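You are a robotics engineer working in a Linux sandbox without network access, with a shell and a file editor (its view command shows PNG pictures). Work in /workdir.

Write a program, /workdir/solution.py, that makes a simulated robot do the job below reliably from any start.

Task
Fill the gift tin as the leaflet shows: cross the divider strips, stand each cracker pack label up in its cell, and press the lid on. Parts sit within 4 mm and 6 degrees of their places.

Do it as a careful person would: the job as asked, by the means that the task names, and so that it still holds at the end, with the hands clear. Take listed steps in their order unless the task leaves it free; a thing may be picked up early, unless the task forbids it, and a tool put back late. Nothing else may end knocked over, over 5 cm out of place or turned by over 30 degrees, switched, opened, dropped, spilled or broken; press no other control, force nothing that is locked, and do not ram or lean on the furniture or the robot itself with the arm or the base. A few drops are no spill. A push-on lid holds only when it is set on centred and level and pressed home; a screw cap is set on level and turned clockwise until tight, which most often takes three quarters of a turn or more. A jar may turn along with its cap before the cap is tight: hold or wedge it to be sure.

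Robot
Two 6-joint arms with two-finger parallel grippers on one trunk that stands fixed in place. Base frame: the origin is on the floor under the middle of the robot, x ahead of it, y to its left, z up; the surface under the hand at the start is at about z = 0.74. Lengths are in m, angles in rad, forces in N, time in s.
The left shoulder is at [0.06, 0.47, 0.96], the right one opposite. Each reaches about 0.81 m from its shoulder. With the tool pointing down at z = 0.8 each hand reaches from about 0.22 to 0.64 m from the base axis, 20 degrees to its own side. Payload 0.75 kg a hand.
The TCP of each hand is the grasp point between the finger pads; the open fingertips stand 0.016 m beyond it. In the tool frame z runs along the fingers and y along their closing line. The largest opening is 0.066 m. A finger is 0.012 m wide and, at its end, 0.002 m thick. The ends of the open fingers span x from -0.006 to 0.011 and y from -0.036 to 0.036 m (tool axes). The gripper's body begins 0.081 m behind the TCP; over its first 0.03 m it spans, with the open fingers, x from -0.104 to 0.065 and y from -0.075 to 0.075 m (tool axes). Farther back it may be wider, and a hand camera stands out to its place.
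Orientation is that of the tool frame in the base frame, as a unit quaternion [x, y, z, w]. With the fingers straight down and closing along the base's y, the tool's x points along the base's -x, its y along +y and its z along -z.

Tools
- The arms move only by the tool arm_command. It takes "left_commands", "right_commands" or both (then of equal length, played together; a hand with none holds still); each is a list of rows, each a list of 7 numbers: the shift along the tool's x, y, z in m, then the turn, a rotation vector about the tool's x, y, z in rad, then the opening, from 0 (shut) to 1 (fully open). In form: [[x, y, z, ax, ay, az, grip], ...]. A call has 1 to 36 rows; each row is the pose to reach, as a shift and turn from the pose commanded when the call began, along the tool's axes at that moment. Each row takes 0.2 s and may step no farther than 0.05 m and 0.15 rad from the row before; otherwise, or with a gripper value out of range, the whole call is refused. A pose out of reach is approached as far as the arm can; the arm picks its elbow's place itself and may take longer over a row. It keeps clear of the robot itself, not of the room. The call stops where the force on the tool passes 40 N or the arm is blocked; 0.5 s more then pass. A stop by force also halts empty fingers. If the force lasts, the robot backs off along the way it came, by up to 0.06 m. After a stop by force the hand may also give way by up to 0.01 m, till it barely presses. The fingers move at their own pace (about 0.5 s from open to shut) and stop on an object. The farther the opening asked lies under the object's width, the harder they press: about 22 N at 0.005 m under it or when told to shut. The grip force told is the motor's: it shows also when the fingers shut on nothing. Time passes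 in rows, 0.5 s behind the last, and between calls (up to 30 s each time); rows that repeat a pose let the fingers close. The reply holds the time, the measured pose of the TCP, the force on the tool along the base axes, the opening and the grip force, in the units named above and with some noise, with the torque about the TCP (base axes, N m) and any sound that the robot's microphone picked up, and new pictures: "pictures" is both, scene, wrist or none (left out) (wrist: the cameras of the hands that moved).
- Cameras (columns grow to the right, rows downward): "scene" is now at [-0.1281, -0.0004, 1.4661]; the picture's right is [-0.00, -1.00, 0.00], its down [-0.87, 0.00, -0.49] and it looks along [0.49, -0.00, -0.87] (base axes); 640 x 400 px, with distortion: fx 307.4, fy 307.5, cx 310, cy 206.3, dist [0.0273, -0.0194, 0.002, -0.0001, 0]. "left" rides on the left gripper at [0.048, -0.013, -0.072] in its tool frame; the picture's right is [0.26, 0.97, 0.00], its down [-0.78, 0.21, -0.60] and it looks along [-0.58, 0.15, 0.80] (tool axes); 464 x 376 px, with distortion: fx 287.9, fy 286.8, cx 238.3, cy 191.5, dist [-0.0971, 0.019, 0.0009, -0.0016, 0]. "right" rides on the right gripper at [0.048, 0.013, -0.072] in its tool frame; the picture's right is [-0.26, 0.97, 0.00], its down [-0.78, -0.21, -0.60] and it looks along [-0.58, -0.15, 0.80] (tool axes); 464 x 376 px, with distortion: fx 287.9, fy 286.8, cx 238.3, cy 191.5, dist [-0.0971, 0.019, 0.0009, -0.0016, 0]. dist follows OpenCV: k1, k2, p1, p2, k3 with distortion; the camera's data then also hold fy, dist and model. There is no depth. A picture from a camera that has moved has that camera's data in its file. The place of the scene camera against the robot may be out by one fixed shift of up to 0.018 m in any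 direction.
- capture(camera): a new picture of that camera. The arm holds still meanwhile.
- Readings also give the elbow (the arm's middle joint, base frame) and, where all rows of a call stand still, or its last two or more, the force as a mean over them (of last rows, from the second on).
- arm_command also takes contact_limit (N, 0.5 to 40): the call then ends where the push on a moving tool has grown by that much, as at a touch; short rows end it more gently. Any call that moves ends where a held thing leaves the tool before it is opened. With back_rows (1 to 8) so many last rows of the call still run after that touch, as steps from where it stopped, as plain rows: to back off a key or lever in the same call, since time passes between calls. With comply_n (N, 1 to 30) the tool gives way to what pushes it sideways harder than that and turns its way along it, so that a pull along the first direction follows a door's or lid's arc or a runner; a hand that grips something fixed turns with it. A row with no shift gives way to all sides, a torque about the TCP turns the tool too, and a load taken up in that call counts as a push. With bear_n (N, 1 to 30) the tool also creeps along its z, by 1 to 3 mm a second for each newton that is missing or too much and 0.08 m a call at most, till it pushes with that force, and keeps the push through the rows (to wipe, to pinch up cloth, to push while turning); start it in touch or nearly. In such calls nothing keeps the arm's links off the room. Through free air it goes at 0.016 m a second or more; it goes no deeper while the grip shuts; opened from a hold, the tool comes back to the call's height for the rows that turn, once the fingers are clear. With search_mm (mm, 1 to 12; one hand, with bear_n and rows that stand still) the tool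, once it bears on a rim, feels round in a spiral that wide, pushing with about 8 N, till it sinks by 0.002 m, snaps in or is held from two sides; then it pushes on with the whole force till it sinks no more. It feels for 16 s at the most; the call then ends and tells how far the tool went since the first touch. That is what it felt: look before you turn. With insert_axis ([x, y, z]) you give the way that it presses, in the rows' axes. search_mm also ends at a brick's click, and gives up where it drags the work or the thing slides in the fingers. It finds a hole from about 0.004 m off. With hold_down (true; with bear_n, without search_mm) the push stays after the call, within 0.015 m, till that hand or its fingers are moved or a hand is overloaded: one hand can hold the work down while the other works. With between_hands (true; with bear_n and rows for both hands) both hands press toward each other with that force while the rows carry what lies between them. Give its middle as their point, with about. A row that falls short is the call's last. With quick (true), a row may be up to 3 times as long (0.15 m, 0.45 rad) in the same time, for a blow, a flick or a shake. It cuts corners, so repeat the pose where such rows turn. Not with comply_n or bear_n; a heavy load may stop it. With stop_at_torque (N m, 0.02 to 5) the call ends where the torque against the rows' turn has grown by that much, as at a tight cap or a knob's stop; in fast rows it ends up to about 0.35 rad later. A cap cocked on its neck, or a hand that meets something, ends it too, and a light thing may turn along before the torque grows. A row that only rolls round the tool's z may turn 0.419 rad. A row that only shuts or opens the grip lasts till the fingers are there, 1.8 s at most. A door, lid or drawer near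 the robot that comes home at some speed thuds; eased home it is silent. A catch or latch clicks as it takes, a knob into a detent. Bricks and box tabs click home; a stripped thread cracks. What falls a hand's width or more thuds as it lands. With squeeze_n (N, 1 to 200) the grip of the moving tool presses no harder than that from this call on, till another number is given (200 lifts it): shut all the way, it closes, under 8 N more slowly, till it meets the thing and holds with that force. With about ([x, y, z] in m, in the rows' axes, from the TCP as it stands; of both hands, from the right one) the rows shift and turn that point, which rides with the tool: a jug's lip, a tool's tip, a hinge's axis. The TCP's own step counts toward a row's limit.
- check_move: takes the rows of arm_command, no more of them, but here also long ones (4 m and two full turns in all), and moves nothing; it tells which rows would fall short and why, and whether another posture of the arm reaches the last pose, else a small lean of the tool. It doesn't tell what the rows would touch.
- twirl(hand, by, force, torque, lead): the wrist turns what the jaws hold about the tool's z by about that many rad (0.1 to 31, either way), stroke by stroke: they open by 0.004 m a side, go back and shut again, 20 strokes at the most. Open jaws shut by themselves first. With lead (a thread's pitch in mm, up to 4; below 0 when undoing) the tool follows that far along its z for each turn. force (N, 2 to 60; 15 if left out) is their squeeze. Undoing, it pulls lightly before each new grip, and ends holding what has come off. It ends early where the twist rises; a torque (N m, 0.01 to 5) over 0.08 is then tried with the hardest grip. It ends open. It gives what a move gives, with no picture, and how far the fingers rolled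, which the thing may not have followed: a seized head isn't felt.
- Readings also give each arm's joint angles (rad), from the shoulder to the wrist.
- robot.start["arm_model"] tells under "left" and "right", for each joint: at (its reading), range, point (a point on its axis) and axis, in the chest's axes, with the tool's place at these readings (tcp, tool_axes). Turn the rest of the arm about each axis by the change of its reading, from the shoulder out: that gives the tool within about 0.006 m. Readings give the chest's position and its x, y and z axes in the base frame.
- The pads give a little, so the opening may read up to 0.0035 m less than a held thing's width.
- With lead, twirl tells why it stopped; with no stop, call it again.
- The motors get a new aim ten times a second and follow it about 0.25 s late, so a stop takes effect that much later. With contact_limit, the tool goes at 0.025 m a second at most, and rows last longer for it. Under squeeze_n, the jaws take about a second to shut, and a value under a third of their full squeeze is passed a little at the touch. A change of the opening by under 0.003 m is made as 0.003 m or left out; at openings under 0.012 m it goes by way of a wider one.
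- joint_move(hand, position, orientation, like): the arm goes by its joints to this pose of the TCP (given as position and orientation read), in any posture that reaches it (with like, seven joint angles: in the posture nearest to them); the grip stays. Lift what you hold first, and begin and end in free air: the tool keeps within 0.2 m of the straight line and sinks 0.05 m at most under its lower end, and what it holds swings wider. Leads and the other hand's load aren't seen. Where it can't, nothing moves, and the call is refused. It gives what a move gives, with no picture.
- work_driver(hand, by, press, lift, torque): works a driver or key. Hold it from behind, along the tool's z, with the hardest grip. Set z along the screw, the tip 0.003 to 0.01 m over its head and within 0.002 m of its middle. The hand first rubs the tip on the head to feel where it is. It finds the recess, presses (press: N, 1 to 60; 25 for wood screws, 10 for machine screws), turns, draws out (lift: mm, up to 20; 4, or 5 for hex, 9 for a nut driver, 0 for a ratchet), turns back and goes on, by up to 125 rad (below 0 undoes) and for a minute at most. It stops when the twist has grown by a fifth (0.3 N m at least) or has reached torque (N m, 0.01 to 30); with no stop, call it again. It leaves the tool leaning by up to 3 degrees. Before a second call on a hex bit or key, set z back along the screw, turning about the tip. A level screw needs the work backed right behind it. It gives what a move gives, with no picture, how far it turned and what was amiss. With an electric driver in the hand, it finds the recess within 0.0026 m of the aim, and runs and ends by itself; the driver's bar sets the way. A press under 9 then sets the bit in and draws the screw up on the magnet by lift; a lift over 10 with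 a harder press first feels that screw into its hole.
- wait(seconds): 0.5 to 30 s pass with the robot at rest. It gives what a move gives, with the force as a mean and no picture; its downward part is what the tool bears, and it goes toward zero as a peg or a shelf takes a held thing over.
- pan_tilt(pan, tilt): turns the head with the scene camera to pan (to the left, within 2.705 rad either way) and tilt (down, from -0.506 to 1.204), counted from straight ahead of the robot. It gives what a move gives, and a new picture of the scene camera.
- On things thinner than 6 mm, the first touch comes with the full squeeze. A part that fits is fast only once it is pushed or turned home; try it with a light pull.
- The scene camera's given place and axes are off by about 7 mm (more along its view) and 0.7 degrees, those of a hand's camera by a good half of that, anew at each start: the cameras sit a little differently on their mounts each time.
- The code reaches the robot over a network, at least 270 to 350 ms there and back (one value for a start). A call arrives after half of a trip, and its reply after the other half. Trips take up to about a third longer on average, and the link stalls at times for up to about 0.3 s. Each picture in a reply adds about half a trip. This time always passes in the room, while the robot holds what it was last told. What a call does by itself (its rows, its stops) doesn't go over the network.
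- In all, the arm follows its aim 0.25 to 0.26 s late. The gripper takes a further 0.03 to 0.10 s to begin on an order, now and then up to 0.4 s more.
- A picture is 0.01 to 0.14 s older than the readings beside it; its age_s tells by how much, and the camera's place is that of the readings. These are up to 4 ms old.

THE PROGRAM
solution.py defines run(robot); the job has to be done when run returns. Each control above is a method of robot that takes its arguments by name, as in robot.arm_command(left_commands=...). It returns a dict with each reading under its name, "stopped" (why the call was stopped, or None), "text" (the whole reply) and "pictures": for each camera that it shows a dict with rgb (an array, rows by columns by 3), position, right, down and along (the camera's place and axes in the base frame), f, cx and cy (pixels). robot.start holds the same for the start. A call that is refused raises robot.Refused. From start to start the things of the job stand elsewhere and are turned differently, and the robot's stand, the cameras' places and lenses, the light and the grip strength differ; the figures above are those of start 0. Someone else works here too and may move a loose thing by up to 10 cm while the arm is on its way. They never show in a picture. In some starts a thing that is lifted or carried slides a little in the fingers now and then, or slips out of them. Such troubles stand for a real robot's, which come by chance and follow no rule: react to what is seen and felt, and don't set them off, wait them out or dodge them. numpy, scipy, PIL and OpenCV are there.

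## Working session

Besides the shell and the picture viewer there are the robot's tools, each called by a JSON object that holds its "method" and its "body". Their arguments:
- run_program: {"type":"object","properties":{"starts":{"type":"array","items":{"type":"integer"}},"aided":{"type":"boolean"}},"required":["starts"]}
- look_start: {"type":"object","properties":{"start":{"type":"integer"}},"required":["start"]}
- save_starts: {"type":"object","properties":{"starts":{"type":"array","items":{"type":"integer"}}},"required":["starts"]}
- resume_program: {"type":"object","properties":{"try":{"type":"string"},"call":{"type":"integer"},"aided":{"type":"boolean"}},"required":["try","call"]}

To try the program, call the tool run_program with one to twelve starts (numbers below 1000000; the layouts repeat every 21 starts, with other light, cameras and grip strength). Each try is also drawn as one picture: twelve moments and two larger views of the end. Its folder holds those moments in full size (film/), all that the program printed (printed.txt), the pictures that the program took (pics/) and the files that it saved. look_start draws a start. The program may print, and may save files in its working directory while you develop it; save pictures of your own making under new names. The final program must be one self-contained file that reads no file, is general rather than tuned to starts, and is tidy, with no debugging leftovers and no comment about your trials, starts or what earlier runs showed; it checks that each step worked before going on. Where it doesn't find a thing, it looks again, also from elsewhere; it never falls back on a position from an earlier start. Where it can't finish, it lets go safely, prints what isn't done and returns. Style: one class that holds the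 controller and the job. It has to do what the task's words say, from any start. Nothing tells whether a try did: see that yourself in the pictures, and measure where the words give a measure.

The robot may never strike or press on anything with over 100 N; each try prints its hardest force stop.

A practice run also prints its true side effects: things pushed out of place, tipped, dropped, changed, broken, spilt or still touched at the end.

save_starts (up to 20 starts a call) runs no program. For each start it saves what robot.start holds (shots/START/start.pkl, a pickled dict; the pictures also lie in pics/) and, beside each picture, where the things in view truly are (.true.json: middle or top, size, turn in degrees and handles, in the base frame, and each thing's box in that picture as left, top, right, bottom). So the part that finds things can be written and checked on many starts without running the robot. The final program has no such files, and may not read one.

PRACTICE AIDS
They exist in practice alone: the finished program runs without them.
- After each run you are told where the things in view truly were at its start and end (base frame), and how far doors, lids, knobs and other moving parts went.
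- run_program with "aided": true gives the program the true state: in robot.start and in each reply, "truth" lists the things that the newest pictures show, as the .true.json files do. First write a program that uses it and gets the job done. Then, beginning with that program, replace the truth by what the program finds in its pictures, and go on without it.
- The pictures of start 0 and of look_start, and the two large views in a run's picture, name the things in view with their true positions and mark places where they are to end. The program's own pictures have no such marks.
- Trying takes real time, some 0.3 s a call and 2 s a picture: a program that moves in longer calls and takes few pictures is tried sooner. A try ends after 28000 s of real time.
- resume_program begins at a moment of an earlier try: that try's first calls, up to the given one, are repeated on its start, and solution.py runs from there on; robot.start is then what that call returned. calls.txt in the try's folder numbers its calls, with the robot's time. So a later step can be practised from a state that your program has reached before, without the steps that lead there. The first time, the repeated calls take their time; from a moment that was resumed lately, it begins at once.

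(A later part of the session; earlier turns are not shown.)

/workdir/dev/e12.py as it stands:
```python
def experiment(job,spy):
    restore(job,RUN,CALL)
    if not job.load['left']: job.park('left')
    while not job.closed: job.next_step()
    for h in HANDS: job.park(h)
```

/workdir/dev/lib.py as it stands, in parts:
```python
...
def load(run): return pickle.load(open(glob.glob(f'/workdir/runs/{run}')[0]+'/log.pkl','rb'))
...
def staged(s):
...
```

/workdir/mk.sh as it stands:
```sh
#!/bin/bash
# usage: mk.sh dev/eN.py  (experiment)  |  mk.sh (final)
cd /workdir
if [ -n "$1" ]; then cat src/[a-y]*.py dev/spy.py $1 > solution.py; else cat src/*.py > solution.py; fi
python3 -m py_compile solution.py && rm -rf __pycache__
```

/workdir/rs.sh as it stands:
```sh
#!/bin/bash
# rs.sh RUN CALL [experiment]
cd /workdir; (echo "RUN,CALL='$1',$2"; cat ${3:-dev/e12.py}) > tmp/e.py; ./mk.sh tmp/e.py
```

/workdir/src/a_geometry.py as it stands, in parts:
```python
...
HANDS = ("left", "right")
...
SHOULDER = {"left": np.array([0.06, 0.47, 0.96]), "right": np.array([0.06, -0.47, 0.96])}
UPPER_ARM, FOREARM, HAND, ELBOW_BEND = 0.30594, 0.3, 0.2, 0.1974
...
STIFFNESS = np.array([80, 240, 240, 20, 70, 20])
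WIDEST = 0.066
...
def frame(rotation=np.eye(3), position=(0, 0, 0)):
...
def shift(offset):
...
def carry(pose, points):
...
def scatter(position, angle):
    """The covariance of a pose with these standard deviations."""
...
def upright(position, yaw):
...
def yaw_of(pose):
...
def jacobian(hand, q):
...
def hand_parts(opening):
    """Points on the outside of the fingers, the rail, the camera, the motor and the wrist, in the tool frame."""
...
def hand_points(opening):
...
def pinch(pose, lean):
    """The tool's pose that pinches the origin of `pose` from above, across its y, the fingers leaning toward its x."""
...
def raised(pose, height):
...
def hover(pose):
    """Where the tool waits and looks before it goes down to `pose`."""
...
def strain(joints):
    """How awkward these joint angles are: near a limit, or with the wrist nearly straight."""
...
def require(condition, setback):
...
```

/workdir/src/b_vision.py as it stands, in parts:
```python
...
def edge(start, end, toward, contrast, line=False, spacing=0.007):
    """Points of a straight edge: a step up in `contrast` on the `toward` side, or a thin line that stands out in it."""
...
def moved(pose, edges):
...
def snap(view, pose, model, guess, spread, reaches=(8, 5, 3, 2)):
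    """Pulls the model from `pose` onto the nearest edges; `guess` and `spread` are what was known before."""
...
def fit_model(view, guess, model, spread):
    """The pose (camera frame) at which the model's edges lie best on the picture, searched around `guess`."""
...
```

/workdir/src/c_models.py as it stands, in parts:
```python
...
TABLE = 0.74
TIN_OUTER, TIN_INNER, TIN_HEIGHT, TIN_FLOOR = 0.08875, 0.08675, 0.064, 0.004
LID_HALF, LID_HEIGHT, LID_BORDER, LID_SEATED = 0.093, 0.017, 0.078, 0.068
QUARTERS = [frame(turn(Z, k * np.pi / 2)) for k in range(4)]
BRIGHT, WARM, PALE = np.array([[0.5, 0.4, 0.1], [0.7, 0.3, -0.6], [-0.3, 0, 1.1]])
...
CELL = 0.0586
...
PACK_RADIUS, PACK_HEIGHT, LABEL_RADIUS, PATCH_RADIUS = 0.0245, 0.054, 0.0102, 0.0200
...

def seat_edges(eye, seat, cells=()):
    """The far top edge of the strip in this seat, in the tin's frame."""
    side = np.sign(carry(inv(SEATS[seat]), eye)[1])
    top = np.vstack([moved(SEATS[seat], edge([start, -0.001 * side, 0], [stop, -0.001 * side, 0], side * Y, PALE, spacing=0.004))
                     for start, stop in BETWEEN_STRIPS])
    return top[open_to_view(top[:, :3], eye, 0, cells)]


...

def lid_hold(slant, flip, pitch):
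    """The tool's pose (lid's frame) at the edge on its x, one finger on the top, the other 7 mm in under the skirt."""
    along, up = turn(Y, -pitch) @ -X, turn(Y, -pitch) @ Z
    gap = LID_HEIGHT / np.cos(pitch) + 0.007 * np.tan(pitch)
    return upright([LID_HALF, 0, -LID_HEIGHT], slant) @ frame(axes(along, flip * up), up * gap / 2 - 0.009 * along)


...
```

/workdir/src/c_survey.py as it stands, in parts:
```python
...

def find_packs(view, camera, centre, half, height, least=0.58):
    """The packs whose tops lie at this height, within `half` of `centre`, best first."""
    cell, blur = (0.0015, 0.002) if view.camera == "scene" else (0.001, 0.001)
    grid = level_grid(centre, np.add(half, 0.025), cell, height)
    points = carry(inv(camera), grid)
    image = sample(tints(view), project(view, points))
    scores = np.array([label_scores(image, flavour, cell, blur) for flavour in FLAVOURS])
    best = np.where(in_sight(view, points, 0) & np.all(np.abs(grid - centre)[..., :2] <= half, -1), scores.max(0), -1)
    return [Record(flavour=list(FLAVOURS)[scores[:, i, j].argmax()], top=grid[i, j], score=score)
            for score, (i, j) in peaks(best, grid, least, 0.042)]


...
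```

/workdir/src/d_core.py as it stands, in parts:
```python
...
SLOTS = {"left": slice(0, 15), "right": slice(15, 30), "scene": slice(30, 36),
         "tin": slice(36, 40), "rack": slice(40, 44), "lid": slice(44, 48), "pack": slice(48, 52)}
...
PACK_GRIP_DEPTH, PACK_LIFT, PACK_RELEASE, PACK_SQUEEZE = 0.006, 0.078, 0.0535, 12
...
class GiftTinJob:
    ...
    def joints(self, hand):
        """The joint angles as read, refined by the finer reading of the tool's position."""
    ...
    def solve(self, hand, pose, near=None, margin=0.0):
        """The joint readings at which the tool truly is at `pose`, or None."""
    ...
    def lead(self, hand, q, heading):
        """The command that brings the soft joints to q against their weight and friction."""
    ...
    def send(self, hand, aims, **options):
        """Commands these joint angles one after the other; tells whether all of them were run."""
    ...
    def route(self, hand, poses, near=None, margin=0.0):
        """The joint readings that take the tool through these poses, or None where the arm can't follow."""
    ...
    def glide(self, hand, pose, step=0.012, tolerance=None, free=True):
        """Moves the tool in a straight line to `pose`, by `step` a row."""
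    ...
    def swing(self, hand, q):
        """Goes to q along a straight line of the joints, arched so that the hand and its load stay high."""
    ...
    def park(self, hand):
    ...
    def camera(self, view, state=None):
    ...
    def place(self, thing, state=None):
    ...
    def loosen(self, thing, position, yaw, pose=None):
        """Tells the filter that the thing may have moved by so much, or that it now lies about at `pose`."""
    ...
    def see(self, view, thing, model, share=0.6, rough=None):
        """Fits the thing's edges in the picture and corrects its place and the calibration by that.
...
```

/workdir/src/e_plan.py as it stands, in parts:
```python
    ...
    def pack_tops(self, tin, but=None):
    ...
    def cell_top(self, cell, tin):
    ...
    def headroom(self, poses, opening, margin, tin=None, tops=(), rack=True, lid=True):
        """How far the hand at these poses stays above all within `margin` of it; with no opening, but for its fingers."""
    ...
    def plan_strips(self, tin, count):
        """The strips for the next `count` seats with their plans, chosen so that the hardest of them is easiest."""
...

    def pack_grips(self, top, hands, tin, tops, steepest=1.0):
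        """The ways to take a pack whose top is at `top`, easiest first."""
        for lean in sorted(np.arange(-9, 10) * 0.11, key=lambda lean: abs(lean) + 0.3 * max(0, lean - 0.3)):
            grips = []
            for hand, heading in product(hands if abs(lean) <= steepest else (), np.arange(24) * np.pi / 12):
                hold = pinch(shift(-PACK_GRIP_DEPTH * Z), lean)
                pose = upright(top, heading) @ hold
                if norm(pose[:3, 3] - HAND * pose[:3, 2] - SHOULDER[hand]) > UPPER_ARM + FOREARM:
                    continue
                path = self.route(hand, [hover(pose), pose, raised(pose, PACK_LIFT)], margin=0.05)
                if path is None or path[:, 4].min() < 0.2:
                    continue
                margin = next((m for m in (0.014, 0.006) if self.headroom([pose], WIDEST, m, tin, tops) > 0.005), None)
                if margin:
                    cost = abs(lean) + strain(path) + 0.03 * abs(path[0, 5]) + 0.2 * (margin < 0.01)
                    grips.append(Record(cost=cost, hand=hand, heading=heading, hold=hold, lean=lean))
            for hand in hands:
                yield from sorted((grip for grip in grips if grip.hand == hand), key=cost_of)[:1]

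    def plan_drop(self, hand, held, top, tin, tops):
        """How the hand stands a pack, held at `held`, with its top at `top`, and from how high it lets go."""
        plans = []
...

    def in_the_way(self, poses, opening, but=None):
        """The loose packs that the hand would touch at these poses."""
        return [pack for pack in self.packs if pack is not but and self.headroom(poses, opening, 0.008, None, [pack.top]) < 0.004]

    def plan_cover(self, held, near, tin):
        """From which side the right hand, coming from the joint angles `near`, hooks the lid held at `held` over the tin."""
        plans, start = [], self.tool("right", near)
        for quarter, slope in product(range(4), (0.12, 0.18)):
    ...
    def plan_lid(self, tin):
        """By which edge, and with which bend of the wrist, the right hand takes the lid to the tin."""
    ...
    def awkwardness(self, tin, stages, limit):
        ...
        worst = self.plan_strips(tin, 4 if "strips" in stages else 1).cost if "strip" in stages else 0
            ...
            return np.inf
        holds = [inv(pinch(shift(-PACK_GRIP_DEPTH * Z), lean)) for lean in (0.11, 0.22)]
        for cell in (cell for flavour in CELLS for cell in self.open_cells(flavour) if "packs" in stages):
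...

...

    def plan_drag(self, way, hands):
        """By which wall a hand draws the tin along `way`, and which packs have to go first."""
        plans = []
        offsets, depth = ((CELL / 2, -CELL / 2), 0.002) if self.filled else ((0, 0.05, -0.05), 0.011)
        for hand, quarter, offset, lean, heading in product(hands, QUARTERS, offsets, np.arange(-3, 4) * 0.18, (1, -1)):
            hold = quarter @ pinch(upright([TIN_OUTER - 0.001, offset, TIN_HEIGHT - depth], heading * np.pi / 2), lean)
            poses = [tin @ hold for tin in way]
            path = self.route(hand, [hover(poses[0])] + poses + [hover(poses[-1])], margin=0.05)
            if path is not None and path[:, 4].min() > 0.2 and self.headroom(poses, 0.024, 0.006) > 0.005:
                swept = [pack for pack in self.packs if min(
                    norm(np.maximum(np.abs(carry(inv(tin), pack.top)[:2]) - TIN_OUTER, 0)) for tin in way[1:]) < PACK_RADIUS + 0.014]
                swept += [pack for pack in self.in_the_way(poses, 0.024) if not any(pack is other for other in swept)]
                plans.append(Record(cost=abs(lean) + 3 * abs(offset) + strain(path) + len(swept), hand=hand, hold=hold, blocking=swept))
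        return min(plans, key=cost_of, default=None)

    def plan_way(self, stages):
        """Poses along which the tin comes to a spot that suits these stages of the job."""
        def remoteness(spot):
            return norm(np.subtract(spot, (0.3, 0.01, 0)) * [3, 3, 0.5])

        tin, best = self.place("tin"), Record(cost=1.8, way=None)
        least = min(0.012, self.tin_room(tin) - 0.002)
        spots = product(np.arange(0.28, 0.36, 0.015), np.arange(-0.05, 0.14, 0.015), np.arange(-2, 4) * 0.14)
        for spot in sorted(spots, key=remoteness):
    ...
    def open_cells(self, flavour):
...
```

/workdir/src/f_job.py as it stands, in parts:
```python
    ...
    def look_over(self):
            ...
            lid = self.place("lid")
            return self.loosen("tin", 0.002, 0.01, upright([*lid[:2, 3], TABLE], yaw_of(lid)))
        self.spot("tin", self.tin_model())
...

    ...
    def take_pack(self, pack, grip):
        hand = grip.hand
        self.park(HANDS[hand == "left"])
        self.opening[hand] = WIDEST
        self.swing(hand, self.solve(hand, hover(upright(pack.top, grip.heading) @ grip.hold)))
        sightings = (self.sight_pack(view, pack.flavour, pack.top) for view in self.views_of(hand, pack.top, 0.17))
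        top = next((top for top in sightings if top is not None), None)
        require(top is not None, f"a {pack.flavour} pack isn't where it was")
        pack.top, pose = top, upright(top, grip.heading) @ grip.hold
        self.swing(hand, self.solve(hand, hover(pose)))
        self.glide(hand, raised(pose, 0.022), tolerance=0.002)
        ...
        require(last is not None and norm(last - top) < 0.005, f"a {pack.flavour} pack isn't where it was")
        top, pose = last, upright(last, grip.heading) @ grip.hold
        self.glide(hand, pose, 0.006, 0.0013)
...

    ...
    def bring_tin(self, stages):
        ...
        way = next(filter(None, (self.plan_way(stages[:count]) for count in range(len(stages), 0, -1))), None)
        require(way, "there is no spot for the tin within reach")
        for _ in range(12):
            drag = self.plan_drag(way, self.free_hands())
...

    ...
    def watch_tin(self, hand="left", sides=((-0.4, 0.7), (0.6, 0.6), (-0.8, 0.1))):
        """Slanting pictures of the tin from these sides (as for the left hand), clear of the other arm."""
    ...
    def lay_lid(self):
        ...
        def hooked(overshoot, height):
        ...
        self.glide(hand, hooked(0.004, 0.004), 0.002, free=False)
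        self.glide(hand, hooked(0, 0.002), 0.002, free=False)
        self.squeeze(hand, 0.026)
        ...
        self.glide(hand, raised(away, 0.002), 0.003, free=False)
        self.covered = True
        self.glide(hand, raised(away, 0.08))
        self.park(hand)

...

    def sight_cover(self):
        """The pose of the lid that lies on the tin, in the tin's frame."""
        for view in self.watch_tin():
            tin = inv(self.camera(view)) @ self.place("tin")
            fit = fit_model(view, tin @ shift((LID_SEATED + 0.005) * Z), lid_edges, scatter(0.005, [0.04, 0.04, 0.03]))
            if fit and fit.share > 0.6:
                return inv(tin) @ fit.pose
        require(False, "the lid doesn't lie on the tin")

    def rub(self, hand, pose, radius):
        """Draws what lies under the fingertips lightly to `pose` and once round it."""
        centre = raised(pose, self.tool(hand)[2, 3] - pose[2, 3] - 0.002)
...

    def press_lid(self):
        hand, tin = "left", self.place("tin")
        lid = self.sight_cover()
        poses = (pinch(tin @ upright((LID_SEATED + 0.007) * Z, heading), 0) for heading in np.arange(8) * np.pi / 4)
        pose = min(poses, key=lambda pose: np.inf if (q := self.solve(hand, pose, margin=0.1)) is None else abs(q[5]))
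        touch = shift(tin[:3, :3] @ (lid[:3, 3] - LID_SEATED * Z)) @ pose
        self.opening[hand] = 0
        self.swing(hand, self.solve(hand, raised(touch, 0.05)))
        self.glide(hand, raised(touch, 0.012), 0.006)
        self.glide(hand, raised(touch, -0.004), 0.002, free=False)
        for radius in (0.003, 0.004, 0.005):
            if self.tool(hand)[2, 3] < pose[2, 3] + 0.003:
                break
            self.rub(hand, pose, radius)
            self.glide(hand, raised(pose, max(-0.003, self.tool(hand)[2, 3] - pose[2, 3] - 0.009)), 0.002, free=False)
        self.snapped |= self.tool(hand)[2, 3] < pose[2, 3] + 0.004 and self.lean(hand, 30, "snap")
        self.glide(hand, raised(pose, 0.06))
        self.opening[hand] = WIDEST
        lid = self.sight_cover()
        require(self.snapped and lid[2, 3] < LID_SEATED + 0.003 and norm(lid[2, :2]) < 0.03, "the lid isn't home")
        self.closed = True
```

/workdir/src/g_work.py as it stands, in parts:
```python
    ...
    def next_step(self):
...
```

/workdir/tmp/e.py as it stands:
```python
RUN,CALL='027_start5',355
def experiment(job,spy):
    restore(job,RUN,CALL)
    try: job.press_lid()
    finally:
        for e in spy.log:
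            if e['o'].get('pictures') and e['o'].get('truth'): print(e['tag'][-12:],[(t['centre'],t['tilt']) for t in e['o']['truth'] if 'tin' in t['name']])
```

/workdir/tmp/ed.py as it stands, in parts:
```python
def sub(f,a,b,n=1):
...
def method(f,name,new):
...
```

```bash
cd /workdir && python3 - <<'E'
exec(open('/workdir/tmp/ed.py').read())
sub('c_models','def find_packs(view, camera, centre, half, height, least=0.58):','def find_packs(view, camera, centre, half, height, least=0.52):')
sub('c_models','''def lid_hold(slant''','''def pack_hold(lean, short=0.0):
    """The tool's pose (frame of a pack's top) that takes the pack just under its top, so far short of its middle."""
    return pinch(shift([-short * np.sign(lean), 0, -PACK_GRIP_DEPTH]), lean)


def lid_hold(slant''')
sub('c_models','''def seat_edges(''','''def foot_edges(eye):
    """The foot of the tin's walls, which is all that shows of it under the lid."""
    foot = edge([TIN_OUTER, -0.082, 0.001], [TIN_OUTER, 0.082, 0.001], X, BRIGHT, spacing=0.005)
    return np.vstack([foot[:0]] + [moved(quarter, foot) for quarter in QUARTERS
                                   if eye @ quarter[:3, 0] > LID_HALF + 0.15 * eye[2]])


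def seat_edges(''')
method('e_plan','pack_grips','''
    def pack_grips(self, top, hands, tin, tops, steepest=1.0):
        """The ways to take a pack whose top is at `top`, easiest first; the last ones stretch the arm to its limit."""
        leans = sorted(np.arange(-9, 10) * 0.11, key=lambda lean: abs(lean) + 0.3 * max(0, lean - 0.3))
        for lean, short in [(lean, 0) for lean in leans] + [(0.88, 0.004), (0.99, 0.004), (0.99, 0.01)]:
            grips, hold = [], pack_hold(lean, short)
            for hand, bearing in product(hands if abs(lean) <= steepest else (), np.arange(24) * np.pi / 12):
                heading = bearing + np.arctan2(*(top - SHOULDER[hand])[1::-1])
                pose = upright(top, heading) @ hold
                if norm(pose[:3, 3] - HAND * pose[:3, 2] - SHOULDER[hand]) > UPPER_ARM + FOREARM:
                    continue
                path = self.route(hand, [hover(pose), pose, raised(pose, PACK_LIFT)], margin=0 if short else 0.05)
                if path is None or path[:, 4].min() < (0.1 if short else 0.2):
                    continue
                margin = next((m for m in (0.014, 0.006) if self.headroom([pose], WIDEST, m, tin, tops) > 0.005), None)
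                if margin:
                    cost = abs(lean) + strain(path) + 0.03 * abs(path[0, 5]) + 0.2 * (margin < 0.01)
                    grips.append(Record(cost=cost, hand=hand, heading=heading, hold=hold, lean=lean))
            for hand in hands:
                yield from sorted((grip for grip in grips if grip.hand == hand), key=cost_of)[:1]
''')
method('e_plan','in_the_way','''
    def in_the_way(self, poses, opening, but=None):
        """The loose packs that the hand would touch at these poses."""
        points = np.vstack([carry(pose, hand_points(opening)) for pose in poses])
        low = points[points[:, 2] < TABLE + PACK_HEIGHT + 0.005, :2]
        return [pack for pack in self.packs if pack is not but and np.any(norm(low - pack.top[:2], axis=1) < PACK_RADIUS + 0.018)]
''')
sub('e_plan','holds = [inv(pinch(shift(-PACK_GRIP_DEPTH * Z), lean)) for lean in (0.11, 0.22)]','holds = [inv(pack_hold(lean)) for lean in (0.11, 0.22)]')
method('e_plan','plan_drag','''
    def plan_drag(self, way, hands):
        """By which wall a hand draws the tin along `way`, and which packs have to go first."""
        plans = []
        offsets, depth = ((CELL / 2, -CELL / 2), 0.002) if self.filled else ((0, 0.045, -0.045, 0.065, -0.065), 0.011)
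        for offset, lean, heading in product(offsets, np.arange(-5, 6) * 0.17, (1, -1)):
            grip = pinch(upright([TIN_OUTER - 0.001, offset, TIN_HEIGHT - depth], heading * np.pi / 2), lean)
            fingers = carry(grip, hand_parts(0.024)[0])
            if np.abs(fingers[fingers[:, 2] < TIN_HEIGHT + 0.003, 1]).max() > TIN_INNER - 0.005:
                continue
            for hand, quarter in product(hands, QUARTERS):
                poses = [tin @ quarter @ grip for tin in way]
                path = self.route(hand, [hover(poses[0])] + poses + [hover(poses[-1])], margin=0.05)
                if path is None or path[:, 4].min() < 0.2 or min(
                        self.headroom(poses, 0.024, 0.006), self.headroom(poses[:1], 0, 0.004, way[0])) < 0.005:
                    continue
                swept = self.in_the_way(poses, 0.024)
                swept += [pack for pack in self.packs if not any(pack is other for other in swept) and min(
                    norm(np.maximum(np.abs(carry(inv(tin), pack.top)[:2]) - TIN_OUTER, 0)) for tin in way[1:]) < PACK_RADIUS + 0.014]
                cost = abs(lean) + 3 * abs(offset) + strain(path) + len(swept)
                plans.append(Record(cost=cost, hand=hand, hold=quarter @ grip, blocking=swept))
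        return min(plans, key=cost_of, default=None)
''')
sub('f_job','''        pack.top, pose = top, upright(top, grip.heading) @ grip.hold
        self.swing''','''        pack.top, pose = top, gripping(top)
        self.swing''')
sub('f_job','top, pose = last, upright(last, grip.heading) @ grip.hold','top, pose = last, gripping(last)')
sub('f_job','''        hand = grip.hand
        self.park(HANDS[hand == "left"])
        self.opening[hand] = WIDEST
        self.swing(hand, self.solve(hand, hover(upright(pack.top, grip.heading) @ grip.hold)))''','''        hand = grip.hand

        def gripping(top):
            poses = [upright(top, grip.heading) @ pack_hold(grip.lean, short) for short in np.arange(7) * 0.002]
            return next((pose for pose in poses if self.solve(hand, pose, margin=0.005) is not None), poses[0])

        self.park(HANDS[hand == "left"])
        self.opening[hand] = WIDEST
        self.swing(hand, self.solve(hand, hover(gripping(pack.top))))''')
sub('f_job','''        require(way, "there is no spot for the tin within reach")
''','''        if way is None:
            return
''')
sub('f_job','self.glide(hand, hooked(0, 0.002), 0.002, free=False)','self.glide(hand, hooked(-0.003, 0.002), 0.002, free=False)')
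sub('f_job','''        self.covered = True
        self.glide(hand, raised(away, 0.08))''','''        self.covered = True
        self.loosen("tin", 0.003, 0.02)
        self.glide(hand, raised(away, 0.08))''')
sub('f_job','''return self.loosen("tin", 0.002, 0.01, upright([*lid[:2, 3], TABLE], yaw_of(lid)))''','''return self.loosen("tin", 0.008, 0.05, upright([*lid[:2, 3], TABLE], yaw_of(lid)))''')
method('f_job','lean','''
    def lean(self, hand):
        """Leans down with the fingertips, harder and harder, till a little after the lid is heard to snap."""
        q = self.joints(hand)
        rest, give = self.lead(hand, q, np.zeros(6)), -jacobian(hand, q)[2] / STIFFNESS
        for push in np.arange(12, 70, 5):
            aims = list(np.linspace(self.aim[hand], rest + push * give, 5)[1:])
            going = self.send(hand, aims + aims[-1:] * 3)
            self.snapped |= "snap" in self.reading["text"]
            if not going or self.reading[hand + "_force"][2] > (23 if self.snapped else 33):
                break
        self.send(hand, np.linspace(self.aim[hand], rest, 4)[1:])
''')
method('f_job','sight_cover','''
    def sight_cover(self):
        """The pose of the lid that lies on the tin, in the tin's frame."""
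        for view in self.watch_tin("left", ((0.8, 0.8), (-0.8, 0.8), (0, 0.7))):
            self.see(view, "tin", foot_edges)
            tin = inv(self.camera(view)) @ self.place("tin")
            fit = fit_model(view, tin @ shift((LID_SEATED + 0.005) * Z), lid_edges, scatter(0.006, [0.04, 0.04, 0.04]))
            if fit and fit.share > 0.6:
                return inv(tin) @ fit.pose
        require(False, "the lid doesn't lie on the tin")
''')
method('f_job','rub','''
    def nudge_lid(self, lid):
        """Pushes the lid, which rests on the rim at `lid`, in from the side on which it hangs over and down."""
        rims = [carry(inv(quarter) @ lid @ quarter, LID_HALF * X) for quarter in QUARTERS]
        side = max(range(4), key=lambda k: rims[k][0] - 0.5 * rims[k][2])
        along = np.clip(-2 * yaw_of(lid), -0.06, 0.06)
        touch = carry(lid @ QUARTERS[side], [LID_HALF + 0.01, along, -0.006])
        tin, outward = self.place("tin"), (self.place("tin") @ QUARTERS[side])[:3, 0]
        travel = max(0, touch @ QUARTERS[side][:3, 0] - LID_HALF - 0.01) + 0.004
        plans = []
        for hand, lean, facing in product(HANDS, (0, 0.25, 0.45), (1, -1)):
            pose = pinch(tin @ upright(touch, (side + 1 - facing) * np.pi / 2), facing * lean)
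            start, end = shift(0.007 * outward) @ pose, shift(-travel * outward) @ pose
            path = self.route(hand, [raised(start, 0.06), start, end], margin=0.05)
            if path is not None and path[:, 4].min() > 0.2 and self.headroom([start], 0.001, 0.002, lid=False) > 0.003:
                plans.append(Record(cost=lean + strain(path) + 0.03 * abs(path[0, 5]) + (hand != "left"), hand=hand, start=start, end=end))
        require(plans, "the lid's edge is out of reach")
        plan = min(plans, key=cost_of)
        self.park(HANDS[plan.hand == "left"])
        self.opening[plan.hand] = 0
        self.swing(plan.hand, self.solve(plan.hand, raised(plan.start, 0.06)))
        self.glide(plan.hand, raised(plan.start, 0.02), 0.008, 0.0015)
        self.glide(plan.hand, plan.start, 0.005, 0.001)
        self.glide(plan.hand, plan.end, 0.0015, free=False)
        self.glide(plan.hand, plan.start, 0.005)
        self.glide(plan.hand, raised(plan.start, 0.06))
        self.loosen("tin", 0.003, 0.02)
        self.opening[plan.hand] = WIDEST
        self.park("right")
''')
method('f_job','press_lid','''
    def press_lid(self):
        def lies_level(lid):
            return lid[2, 3] < LID_SEATED + 0.0035 and norm(lid[2, :2]) < 0.03

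        hand, lid = "left", self.sight_cover()
        for _ in range(6):
            if not lies_level(lid):
                self.nudge_lid(lid)
                lid = self.sight_cover()
        require(lies_level(lid), "the lid rests on the rim")
        middle = carry(self.place("tin"), [*lid[:2, 3], LID_SEATED + 0.007])
        poses = (pinch(upright(middle, heading), 0) for heading in np.arange(8) * np.pi / 4)
        pose = min(poses, key=lambda pose: np.inf if (q := self.solve(hand, pose, margin=0.1)) is None else abs(q[5]))
        self.opening[hand] = 0
        self.swing(hand, self.solve(hand, raised(pose, 0.05)))
        self.glide(hand, raised(pose, 0.012), 0.006, 0.002)
        self.glide(hand, raised(pose, -0.004), 0.002, free=False)
        self.lean(hand)
        self.glide(hand, raised(pose, 0.06))
        self.opening[hand] = WIDEST
        require(self.snapped and lies_level(self.sight_cover()), "the lid isn't home")
        self.closed = True
''')
E
cat > dev/dry.py <<'E'
# dry.py STARTS SEEDS: the job's planning alone, with the moves left out
exec(open('/workdir/dev/lib.py').read())
import time
def dry(s,seed):
    j=staged(s); R=np.random.default_rng(seed*100+s); story=[]
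    if seed:
        j.state[:30]=R.normal(size=30)*np.sqrt(np.diag(j.spread)[:30]); d=R.normal(size=2)*.004
        for k in ('tin','rack','lid'): j.state[SLOTS[k]][:2]+=d
        for p in j.packs: p.top[:2]+=d+R.normal(size=2)*.002
        j.slots_up=dict(zip(range(4),R.permutation([True,True,False,False])))
    j.block=j.place('lid')
    def take_pack(pack,grip):
        j.load[grip.hand]=Record(kind='pack',pose=inv(grip.hold),flavour=pack.flavour); j.packs=[o for o in j.packs if o is not pack]; story.append(f'{grip.hand[0]}{grip.lean:.1f}')
    def stand_pack(hand,spot):
        j.packs.append(Record(flavour=j.load[hand].flavour,top=spot)); j.load[hand]=None; story[-1]+='A'
    def lower_pack(hand):
        tin=j.place('tin'); load=j.load[hand]
        drops=[(c,j.plan_drop(hand,load.pose,j.cell_top(c,tin),tin,j.pack_tops(tin))) for c in j.open_cells(load.flavour)]
        require(any(d for _,d in drops),'cell out of reach'); c,d=min(((c,d) for c,d in drops if d),key=lambda e:e[1].cost)
        j.filled[c]=load.flavour; j.load[hand]=None; story[-1]+=f'^{d.height*1000:.0f}'
    def drag_tin(drag,way):
        j.loosen('tin',.001,.01,way[-1]@upright([*R.normal(size=2)*.004,0],R.normal()*.03)); j.berth=way[-1]; story.append(f'DRAG{drag.hand[0]}{drag.cost:.1f}({way[-1][0,3]*1000:.0f},{way[-1][1,3]*1000:.0f},{yaw_of(way[-1]):.1f})')
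    def set_strip():
        choice=next((c for c in (j.plan_strips(j.place('tin'),n) for n in (4,1)) if c.strips),None); require(choice,'strip out of reach')
        j.racked.remove(choice.strips[0]); j.seated+=1; story.append(f'S{choice.plans[0].cost:.1f}')
    def take_lid():
        p=j.plan_lid(j.place('tin')); require(p,'lid out of reach'); j.closed=True; story.append(f'L{p.cost:.1f}')
    for f in (take_pack,stand_pack,lower_pack,drag_tin,set_strip,take_lid): setattr(j,f.__name__,f)
    j.park=lambda h:None; t=time.time()
    try:
        for n in range(60):
            if j.closed: break
            j.next_step()
    except RuntimeError as e: story.append('FAIL '+str(e))
    if not j.closed or VERBOSE: print(s,seed,'ok' if j.closed else 'NOT',f'{time.time()-t:.0f}s',' '.join(story),flush=True)
VERBOSE=len(sys.argv)>3
for seed in eval(sys.argv[2]):
    for s in eval(sys.argv[1]): dry(s,seed)
E
export OMP_NUM_THREADS=1 OPENBLAS_NUM_THREADS=1; (timeout 550 python3 dev/dry.py "range(0,21,2)" "[0]" v > tmp/d1.txt 2>&1 &  timeout 550 python3 dev/dry.py "range(1,21,2)" "[0]" v > tmp/d2.txt 2>&1; wait); cat tmp/d1.txt tmp/d2.txt
```

```text
0 0 ok 7s l0.0A l0.0A DRAGl0.2(295,10,0.0) S0.1 S0.0 S0.0 S0.0 l-0.4^2 l0.3^2 l0.0^2 l0.0^2 l0.0^2 l0.0^12 l-0.1^13 l0.0^12 l0.1^15 L0.2
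2 0 ok 6s l0.0A DRAGl0.2(295,10,0.0) S0.1 S0.0 S0.0 S0.0 l0.0^2 l0.2^2 l0.1^2 l0.0^2 l0.0^2 l-0.6^9 l-0.4^10 l-0.1^13 l0.1^15 L0.6
4 0 ok 7s l0.0A l0.0A l0.0A DRAGr0.0(295,10,0.0) S0.0 S0.0 S0.0 S0.0 l0.0^2 l0.3^2 l0.0^2 l0.0^2 l0.0^2 l0.0^12 l-0.1^13 l0.0^12 l-0.7A l0.1^15 L0.4
6 0 ok 7s l0.0A DRAGl0.2(295,10,-0.0) S0.0 S0.0 S0.1 S0.0 l0.0^2 l0.0^2 l0.0^2 l0.0^2 l0.0^2 l0.3^13 l0.0^12 l0.0^12 l-0.1^13 L0.6
8 0 ok 7s l0.0A l0.0A DRAGr0.0(295,10,0.0) S0.0 S0.0 S0.0 S0.0 l0.0^2 l-0.6^2 l0.2^2 l0.0^2 l0.0^2 l-0.1^13 l0.0^12 l0.0^12 l0.1^15 L0.4
10 0 NOT 8s l0.0A l0.0A DRAGr0.0(295,10,-0.1) S0.0 S0.0 S0.0 S0.0 l0.0^2 l0.2^2 l0.0^2 l0.0^2 l0.0^2 l0.0^12 l-0.1^13 l0.0^12 FAIL a soy pack is out of reach
12 0 ok 7s l0.0A l0.0A DRAGl0.0(280,10,0.0) S0.0 S0.0 S0.0 S0.0 l0.0^2 r0.3^2 l0.0^2 l0.0^2 l0.0^2 l0.0^12 l0.0^12 l-0.1^13 l0.1^15 L0.4
14 0 ok 7s r0.0A l0.0A DRAGr0.0(295,10,-0.0) S0.0 S0.0 S0.0 S0.0 l0.0^2 l0.3^2 l0.0^2 l0.0^2 l0.0^2 l0.3^13 r0.0^12 l0.0^12 l-0.7A l0.0^12 L0.5
16 0 ok 20s l0.0A l0.0A DRAGl0.0(295,85,0.3) S0.5 S0.5 S0.6 S0.2 l0.0^2 l-0.6^2 l0.0^2 l0.0^2 l0.0^2 l0.2^14 l-0.1^13 l0.0^12 l0.0^12 L0.5
18 0 NOT 28s DRAGl0.2(295,10,0.0) S0.3 S0.1 S0.3 S0.0 l0.0^2 l0.3^2 l0.0^2 l0.0^2 l0.0^2 l-0.1^13 l0.0^12 l0.0^12 FAIL a soy pack is out of reach
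20 0 NOT 5s l0.0A l0.0A l0.0A DRAGr0.0(295,10,-0.0) S0.0 S0.0 S0.0 S0.0 l0.0^2 l0.3^2 l0.0^2 FAIL a seaweed pack is out of reach
1 0 ok 12s l0.0A DRAGl0.0(295,10,0.0) S0.3 S0.1 S0.0 S0.1 l0.0^2 l0.1^2 l0.0^2 l0.0^2 r-0.8A l0.0^2 l0.2^14 l0.2^14 l0.0^12 l0.0^12 L0.3
3 0 ok 7s l0.0A l0.0A DRAGr0.0(295,10,0.0) S0.0 S0.0 S0.0 S0.0 l-0.8A l0.0^2 l-0.6^2 l0.1^2 l0.0^2 l0.1^2 l-0.6^9 r0.2^14 l-0.1^13 l0.2^14 L0.9
5 0 ok 6s DRAGl0.0(295,10,-0.0) S0.1 S0.0 S0.0 S0.0 l0.1^2 l-0.6^2 l-0.6^2 r-0.6^2 l0.0^2 l0.2^14 l0.0^12 l-0.1^13 l0.0^12 L0.8
7 0 ok 7s r0.0A l0.0A l0.0A DRAGr0.0(295,10,-0.0) S0.0 S0.0 S0.0 S0.0 l0.0^2 l0.3^2 r0.0^2 l0.0^2 l0.0^2 l0.0^12 l0.0^12 l-0.1^13 l0.1^15 L0.5
9 0 ok 8s l0.0A l0.0A DRAGr0.0(295,10,0.0) S0.1 S0.0 S0.0 S0.0 l0.0^2 l-0.6^2 l0.2^2 r0.0^2 l0.0^2 l-0.6^9 l0.1^15 l-0.1^13 l0.0^12 L0.3
11 0 ok 86s l0.0A r0.0A r0.0A DRAGr0.2(295,10,-0.0) S0.1 S0.1 S0.0 S0.6 l0.0^2 l-0.6^2 l0.3^2 r0.0^2 r0.0^2 l-0.6^9 l0.0^12 l-0.1^13 l0.1^15 L0.4
13 0 ok 7s l0.0A DRAGl0.0(295,10,0.0) S0.0 S0.0 S0.0 S0.0 l0.0^2 l0.0^2 l0.0^2 l0.0^2 l0.1^2 l-0.6^9 l0.0^12 l-0.1^13 l0.2^14 L0.5
15 0 ok 6s l0.0A l0.0A DRAGr0.3(295,10,0.0) S0.2 S0.1 S0.0 S0.0 l0.0^2 l-0.4^2 l0.0^2 l0.0^2 l0.0^2 l0.0^12 l-0.1^13 l0.0^12 l-0.8A l0.1^15 L0.4
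17 0 ok 7s l0.0A DRAGr0.0(295,10,0.0) S0.1 S0.0 S0.0 S0.0 l0.0^2 l-0.6^2 l0.0^2 l0.0^2 r-0.7A l0.0^2 l0.0^12 l-0.1^13 l0.0^12 l0.6A l0.1^15 L0.5
19 0 ok 7s l0.0A DRAGr0.0(295,10,0.0) S0.0 S0.0 S0.0 S0.0 l0.0^2 l-0.4^2 l0.0^2 l0.0^2 r-0.9A l0.0^2 l0.1^15 l0.0^12 l-0.1^13 l0.0^12 L0.3Traceback (most recent call last):
  File "<stdin>", line 2, in <module>
  File "<string>", line 2, in sub
AssertionError: ('c_models', 'def find_packs(view, camera, centre, half, height, least=0.58):')
```

```bash
cd /workdir && ls -t /tmp/bash_jobs.$UID/ | head -3; ls /tmp/bash_jobs.$UID/$(ls -t /tmp/bash_jobs.$UID/ | sed -n 2p); grep -n "def find_packs" src/*.py; grep -rl "def nudge_lid" /tmp 2>/dev/null | head; wc -l src/c_*.py; head -5 src/c_survey.py
```

```text
bde829ff00ab
bde829ff00ab
src/c_survey.py:55:def find_packs(view, camera, centre, half, height, least=0.58):
  150 src/c_models.py
  111 src/c_survey.py
  261 total


SHADES = {"table": (0.93, 0.93, 0.93), "navy": (0.4, 0.42, 0.66), "gold": (1.16, 0.94, 0.76), "card": (1.2, 1.03, 1.11),
          "wood": (0.85, 0.6, 0.45), "dark": (0.4, 0.35, 0.38), "leaf": (0.6, 0.8, 0.55)}
```

```bash
cd /workdir && cat > tmp/ed.py <<'E'
import glob,re
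def _files(): return sorted(glob.glob('/workdir/src/*.py'))
def sub(a,b,n=1):
    hits=[(p,open(p).read()) for p in _files() if a in open(p).read()]; c=sum(s.count(a) for _,s in hits)
    if c==0 or (n and c!=n): print('SUB FAILED',c,repr(a[:90])); return
    for p,s in hits: open(p,'w').write(s.replace(a,b))
def method(name,new):
    hits=[(p,s) for p in _files() for s in [open(p).read()] if re.search(r'^ {0,4}def '+name+r'\(',s,re.M)]
    if len(hits)!=1: print('METHOD FAILED',name,len(hits)); return
    p,s=hits[0]; i=re.search(r'^ {0,4}def '+name+r'\(',s,re.M).start(); ind=len(s[i:])-len(s[i:].lstrip(' ')); lines=s[i:].split('\n'); k=1
    while k<len(lines) and (not lines[k].strip() or len(lines[k])-len(lines[k].lstrip(' '))>ind): k+=1
    while not lines[k-1].strip(): k-=1
    rest='\n'.join(lines[k:])
    open(p,'w').write(s[:i]+(new.strip('\n')+'\n'+rest if new.strip() else rest.lstrip('\n')))
E
git init -q . 2>/dev/null; printf 'runs\npics\nshots\ntmp\nstart0\n' > .gitignore; git add -A >/dev/null 2>&1; git -c user.name=x -c user.email=x@x commit -qm base; cat > tmp/p1.py <<'E'
exec(open('/workdir/tmp/ed.py').read())
sub('height, least=0.58):','height, least=0.52):')
sub('''def lid_hold(slant''','''def pack_hold(lean, short=0.0):
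    """The tool's pose (frame of a pack's top) that takes the pack just under its top, so far short of its middle."""
    return pinch(shift([-short * np.sign(lean), 0, -PACK_GRIP_DEPTH]), lean)


def lid_hold(slant''')
sub('''def seat_edges(''','''def foot_edges(eye):
    """The foot of the tin's walls, which is all that shows of it under the lid."""
    foot = edge([TIN_OUTER, -0.082, 0.001], [TIN_OUTER, 0.082, 0.001], X, BRIGHT, spacing=0.005)
    return np.vstack([foot[:0]] + [moved(quarter, foot) for quarter in QUARTERS
                                   if eye @ quarter[:3, 0] > LID_HALF + 0.15 * eye[2]])


def seat_edges(''')
method('pack_grips','''
    def pack_grips(self, top, hands, tin, tops, steepest=1.0):
        """The ways to take a pack whose top is at `top`, easiest first; the last ones stretch the arm to its limit."""
        leans = sorted(np.arange(-9, 10) * 0.11, key=lambda lean: abs(lean) + 0.3 * max(0, lean - 0.3))
        for lean, short in [(lean, 0) for lean in leans] + [(0.88, 0.004), (0.99, 0.004), (0.99, 0.01)]:
            grips, hold = [], pack_hold(lean, short)
            for hand, bearing in product(hands if abs(lean) <= steepest else (), np.arange(24) * np.pi / 12):
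                heading = bearing + np.arctan2(*(top - SHOULDER[hand])[1::-1])
                pose = upright(top, heading) @ hold
                if norm(pose[:3, 3] - HAND * pose[:3, 2] - SHOULDER[hand]) > UPPER_ARM + FOREARM:
                    continue
                path = self.route(hand, [hover(pose), pose, raised(pose, PACK_LIFT)], margin=0 if short else 0.05)
                if path is None or path[:, 4].min() < (0.1 if short else 0.2):
                    continue
                margin = next((m for m in (0.014, 0.006) if self.headroom([pose], WIDEST, m, tin, tops) > 0.005), None)
                if margin:
                    cost = abs(lean) + strain(path) + 0.03 * abs(path[0, 5]) + 0.2 * (margin < 0.01)
                    grips.append(Record(cost=cost, hand=hand, heading=heading, hold=hold, lean=lean))
            for hand in hands:
                yield from sorted((grip for grip in grips if grip.hand == hand), key=cost_of)[:1]
''')
method('in_the_way','''
    def in_the_way(self, poses, opening, but=None):
        """The loose packs that the hand would touch at these poses."""
        points = np.vstack([carry(pose, hand_points(opening)) for pose in poses])
        low = points[points[:, 2] < TABLE + PACK_HEIGHT + 0.005, :2]
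        return [pack for pack in self.packs if pack is not but and np.any(norm(low - pack.top[:2], axis=1) < PACK_RADIUS + 0.018)]
''')
sub('holds = [inv(pinch(shift(-PACK_GRIP_DEPTH * Z), lean)) for lean in (0.11, 0.22)]','holds = [inv(pack_hold(lean)) for lean in (0.11, 0.22)]')
method('plan_drag','''
    def plan_drag(self, way, hands):
        """By which wall a hand draws the tin along `way`, and which packs have to go first."""
        plans = []
        offsets, depth = ((CELL / 2, -CELL / 2), 0.002) if self.filled else ((0, 0.045, -0.045, 0.065, -0.065), 0.011)
        for offset, lean, heading in product(offsets, np.arange(-5, 6) * 0.17, (1, -1)):
            grip = pinch(upright([TIN_OUTER - 0.001, offset, TIN_HEIGHT - depth], heading * np.pi / 2), lean)
            fingers = carry(grip, hand_parts(0.024)[0])
            if np.abs(fingers[fingers[:, 2] < TIN_HEIGHT + 0.003, 1]).max() > TIN_INNER - 0.005:
                continue
            for hand, quarter in product(hands, QUARTERS):
                poses = [tin @ quarter @ grip for tin in way]
                path = self.route(hand, [hover(poses[0])] + poses + [hover(poses[-1])], margin=0.05)
                if path is None or path[:, 4].min() < 0.2 or min(
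                        self.headroom(poses, 0.024, 0.006), self.headroom(poses[:1], 0, 0.004, way[0])) < 0.005:
                    continue
                swept = self.in_the_way(poses, 0.024)
                swept += [pack for pack in self.packs if not any(pack is other for other in swept) and min(
                    norm(np.maximum(np.abs(carry(inv(tin), pack.top)[:2]) - TIN_OUTER, 0)) for tin in way[1:]) < PACK_RADIUS + 0.014]
                cost = abs(lean) + 3 * abs(offset) + strain(path) + len(swept)
                plans.append(Record(cost=cost, hand=hand, hold=quarter @ grip, blocking=swept))
        return min(plans, key=cost_of, default=None)
''')
sub('''        pack.top, pose = top, upright(top, grip.heading) @ grip.hold
        self.swing''','''        pack.top, pose = top, gripping(top)
        self.swing''')
sub('top, pose = last, upright(last, grip.heading) @ grip.hold','top, pose = last, gripping(last)')
sub('''        hand = grip.hand
        self.park(HANDS[hand == "left"])
        self.opening[hand] = WIDEST
        self.swing(hand, self.solve(hand, hover(upright(pack.top, grip.heading) @ grip.hold)))''','''        hand = grip.hand

        def gripping(top):
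            poses = [upright(top, grip.heading) @ pack_hold(grip.lean, short) for short in np.arange(7) * 0.002]
            return next((pose for pose in poses if self.solve(hand, pose, margin=0.005) is not None), poses[0])

        self.park(HANDS[hand == "left"])
        self.opening[hand] = WIDEST
        self.swing(hand, self.solve(hand, hover(gripping(pack.top))))''')
sub('''        require(way, "there is no spot for the tin within reach")
''','''        if way is None:
            return
''')
sub('self.glide(hand, hooked(0, 0.002), 0.002, free=False)','self.glide(hand, hooked(-0.003, 0.002), 0.002, free=False)')
sub('''        self.covered = True
        self.glide(hand, raised(away, 0.08))''','''        self.covered = True
        self.loosen("tin", 0.003, 0.02)
        self.glide(hand, raised(away, 0.08))''')
sub('''return self.loosen("tin", 0.002, 0.01, upright([*lid[:2, 3], TABLE], yaw_of(lid)))''','''return self.loosen("tin", 0.008, 0.05, upright([*lid[:2, 3], TABLE], yaw_of(lid)))''')
method('lean','''
    def lean(self, hand):
        """Leans down with the fingertips, harder and harder, till a little after the lid is heard to snap."""
        q = self.joints(hand)
        rest, give = self.lead(hand, q, np.zeros(6)), -jacobian(hand, q)[2] / STIFFNESS
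        for push in np.arange(12, 70, 5):
            aims = list(np.linspace(self.aim[hand], rest + push * give, 5)[1:])
            going = self.send(hand, aims + aims[-1:] * 3)
            self.snapped |= "snap" in self.reading["text"]
            if not going or self.reading[hand + "_force"][2] > (23 if self.snapped else 33):
                break
        self.send(hand, np.linspace(self.aim[hand], rest, 4)[1:])
''')
method('sight_cover','''
    def sight_cover(self):
        """The pose of the lid that lies on the tin, in the tin's frame."""
        for view in self.watch_tin("left", ((0.8, 0.8), (-0.8, 0.8), (0, 0.7))):
            self.see(view, "tin", foot_edges)
            tin = inv(self.camera(view)) @ self.place("tin")
            fit = fit_model(view, tin @ shift((LID_SEATED + 0.005) * Z), lid_edges, scatter(0.006, [0.04, 0.04, 0.04]))
            if fit and fit.share > 0.6:
                return inv(tin) @ fit.pose
        require(False, "the lid doesn't lie on the tin")
''')
method('rub','''
    def nudge_lid(self, lid):
        """Pushes the lid, which rests on the rim at `lid`, in from the side on which it hangs over and down."""
        rims = [carry(inv(quarter) @ lid @ quarter, LID_HALF * X) for quarter in QUARTERS]
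        side = max(range(4), key=lambda k: rims[k][0] - 0.5 * rims[k][2])
        along = np.clip(-2 * yaw_of(lid), -0.06, 0.06)
        touch = carry(lid @ QUARTERS[side], [LID_HALF + 0.01, along, -0.006])
        tin, outward = self.place("tin"), (self.place("tin") @ QUARTERS[side])[:3, 0]
        travel = max(0, touch @ QUARTERS[side][:3, 0] - LID_HALF - 0.01) + 0.004
        plans = []
        for hand, lean, facing in product(HANDS, (0, 0.25, 0.45), (1, -1)):
            pose = pinch(tin @ upright(touch, (side + 1 - facing) * np.pi / 2), facing * lean)
            start, end = shift(0.007 * outward) @ pose, shift(-travel * outward) @ pose
            path = self.route(hand, [raised(start, 0.06), start, end], margin=0.05)
            if path is not None and path[:, 4].min() > 0.2 and self.headroom([start], 0.001, 0.002, lid=False) > 0.003:
                plans.append(Record(cost=lean + strain(path) + 0.03 * abs(path[0, 5]) + (hand != "left"), hand=hand, start=start, end=end))
        require(plans, "the lid's edge is out of reach")
        plan = min(plans, key=cost_of)
        self.park(HANDS[plan.hand == "left"])
        self.opening[plan.hand] = 0
        self.swing(plan.hand, self.solve(plan.hand, raised(plan.start, 0.06)))
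        self.glide(plan.hand, raised(plan.start, 0.02), 0.008, 0.0015)
        self.glide(plan.hand, plan.start, 0.005, 0.001)
        self.glide(plan.hand, plan.end, 0.0015, free=False)
        self.glide(plan.hand, plan.start, 0.005)
        self.glide(plan.hand, raised(plan.start, 0.06))
        self.loosen("tin", 0.003, 0.02)
        self.opening[plan.hand] = WIDEST
        self.park("right")
''')
method('press_lid','''
    def press_lid(self):
        def lies_level(lid):
            return lid[2, 3] < LID_SEATED + 0.0035 and norm(lid[2, :2]) < 0.03

        hand, lid = "left", self.sight_cover()
        for _ in range(6):
            if not lies_level(lid):
                self.nudge_lid(lid)
                lid = self.sight_cover()
        require(lies_level(lid), "the lid rests on the rim")
        middle = carry(self.place("tin"), [*lid[:2, 3], LID_SEATED + 0.007])
        poses = (pinch(upright(middle, heading), 0) for heading in np.arange(8) * np.pi / 4)
        pose = min(poses, key=lambda pose: np.inf if (q := self.solve(hand, pose, margin=0.1)) is None else abs(q[5]))
        self.opening[hand] = 0
        self.swing(hand, self.solve(hand, raised(pose, 0.05)))
        self.glide(hand, raised(pose, 0.012), 0.006, 0.002)
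        self.glide(hand, raised(pose, -0.004), 0.002, free=False)
        self.lean(hand)
        self.glide(hand, raised(pose, 0.06))
        self.opening[hand] = WIDEST
        require(self.snapped and lies_level(self.sight_cover()), "the lid isn't home")
        self.closed = True
''')
E
python3 tmp/p1.py; export OMP_NUM_THREADS=1 OPENBLAS_NUM_THREADS=1; (timeout 550 python3 dev/dry.py "[10,18,20,15]" "[0,1,2]" v > tmp/d1.txt 2>&1 &  timeout 550 python3 dev/dry.py "[19,11,16]" "[0,1]" v > tmp/d2.txt 2>&1; wait); cat tmp/d1.txt tmp/d2.txt; ./rs.sh 031_start9 461 dev/e15.py
```

```text
10 0 ok 10s l0.0A l0.0A DRAGr0.0(295,10,-0.1) S0.0 S0.0 S0.0 S0.0 l0.0^2 l0.2^2 l0.0^2 l0.0^2 l0.0^2 l0.0^12 l-0.1^13 l0.0^12 l0.9A l0.1^15 L0.8
18 0 ok 31s DRAGr0.1(295,10,0.0) S0.3 S0.1 S0.3 S0.0 l0.0^2 l0.3^2 l0.0^2 l0.0^2 l0.0^2 l-0.1^13 l0.0^12 l0.0^12 l0.9A l0.1^15 L0.3
20 0 ok 8s l0.0A l0.0A l0.0A DRAGr0.0(295,10,-0.0) S0.0 S0.0 S0.0 S0.0 l0.0^2 l0.3^2 l0.0^2 l0.9A l0.0^2 l-0.7A l0.0^2 l0.0^12 l-0.1^13 r0.0^12 l0.0^12 L0.4
15 0 ok 6s l0.0A l0.0A DRAGr0.3(295,10,0.0) S0.2 S0.1 S0.0 S0.0 l0.0^2 l-0.4^2 l0.0^2 l0.0^2 l0.0^2 l0.0^12 l-0.1^13 l0.0^12 l-0.9A l0.1^15 L0.4
10 1 ok 8s l0.0A l0.0A DRAGr0.0(295,25,0.0) S0.0 S0.0 S0.1 S0.0 l0.0^2 l0.2^2 l0.0^2 l0.0^2 l0.0^2 l0.1^15 l0.0^12 l-0.1^13 l1.0A l0.0^12 L1.0
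18 1 ok 25s DRAGr0.1(295,10,0.0) S0.3 S0.0 S0.0 S0.2 l0.0^2 l0.3^2 l0.0^2 l0.0^2 l0.0^2 l-0.1^13 l0.0^12 l0.0^12 l0.9A l0.1^15 L0.3
20 1 ok 8s l0.0A l0.0A l0.0A DRAGr0.0(295,10,-0.0) S0.0 S0.0 S0.0 S0.0 l0.0^2 l0.3^2 l0.0^2 l1.0A l0.0^2 l-0.7A l0.0^2 l0.0^12 l-0.1^13 r0.0^12 l0.0^12 L0.4
15 1 ok 6s l0.0A l0.0A DRAGr0.3(295,10,0.0) S0.2 S0.0 S0.0 S0.1 l0.0^2 l-0.4^2 l0.0^2 l0.0^2 l0.0^2 l0.0^12 l-0.1^13 l0.0^12 l-0.9A l0.2^14 L0.4
10 2 ok 52s l0.0A l0.0A DRAGr0.0(295,40,0.0) S0.0 S0.2 S0.4 S0.0 l0.0^2 l0.2^2 l0.0^2 l0.0^2 l0.0^2 l0.0^12 l0.0^12 l-0.1^13 l0.9A l0.0^15 L0.9
18 2 ok 33s DRAGr0.2(295,10,0.0) S0.2 S0.3 S0.0 S0.4 l0.0^2 l0.3^2 l0.0^2 l0.0^2 l0.0^2 l0.1^15 l0.0^12 l-0.1^13 l0.9A l0.0^12 L0.3
20 2 ok 8s l0.0A l0.0A l0.0A DRAGr0.0(295,10,-0.0) S0.0 S0.0 S0.0 S0.0 l0.0^2 l0.3^2 l0.0^2 l0.9A l0.0^2 l-0.7A l0.0^2 r0.0^12 l0.0^12 l0.0^12 l0.1^15 L0.4
15 2 ok 6s l0.0A l0.0A DRAGr0.3(295,10,0.0) S0.1 S0.0 S0.0 S0.0 l0.0^2 l0.3^2 l0.0^2 l0.0^2 l0.0^2 l0.0^12 l-0.1^13 l0.0^12 l-0.8A l0.1^15 L0.4
19 0 ok 8s l0.0A DRAGr0.0(295,10,0.0) S0.0 S0.0 S0.0 S0.0 l0.0^2 l-0.4^2 l0.0^2 l0.0^2 r-1.0A l0.0^2 l0.1^15 l0.0^12 l-0.1^13 l0.0^12 L0.3
11 0 ok 90s l0.0A r0.0A r0.0A DRAGr0.1(295,10,-0.0) S0.1 S0.1 S0.0 S0.6 l0.0^2 l-0.6^2 l0.3^2 r0.0^2 r0.0^2 l-0.6^9 l0.0^12 l-0.1^13 l0.1^15 L0.4
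16 0 ok 22s l0.0A l0.0A DRAGl0.0(295,85,0.3) S0.5 S0.5 S0.6 S0.2 l0.0^2 l-0.6^2 l0.0^2 l0.0^2 l0.0^2 l0.2^14 l-0.1^13 l0.0^12 l0.0^12 L0.5
19 1 ok 7s l0.0A DRAGr0.0(295,10,0.0) S0.0 S0.0 S0.0 S0.0 l0.0^2 l-0.4^2 l0.0^2 l0.0^2 r-0.9A l0.0^2 l0.1^15 l0.0^12 l-0.1^13 l0.0^12 L0.3
11 1 ok 103s l0.0A r0.0A r0.0A DRAGr0.1(295,10,-0.0) S0.1 S0.1 S0.2 S0.6 l0.0^2 l-0.6^2 l0.3^2 r0.0^2 r0.0^2 l-0.6^9 l0.0^12 l-0.1^13 l0.1^15 L0.4
16 1 ok 20s l0.0A l0.0A DRAGl0.0(295,85,0.3) S0.8 S0.5 S0.7 S0.2 l0.0^2 l-0.6^2 l0.0^2 l0.0^2 l0.0^2 l0.3^13 l-0.1^13 l0.0^12 l0.0^12 L0.5bash: git: command not found
```

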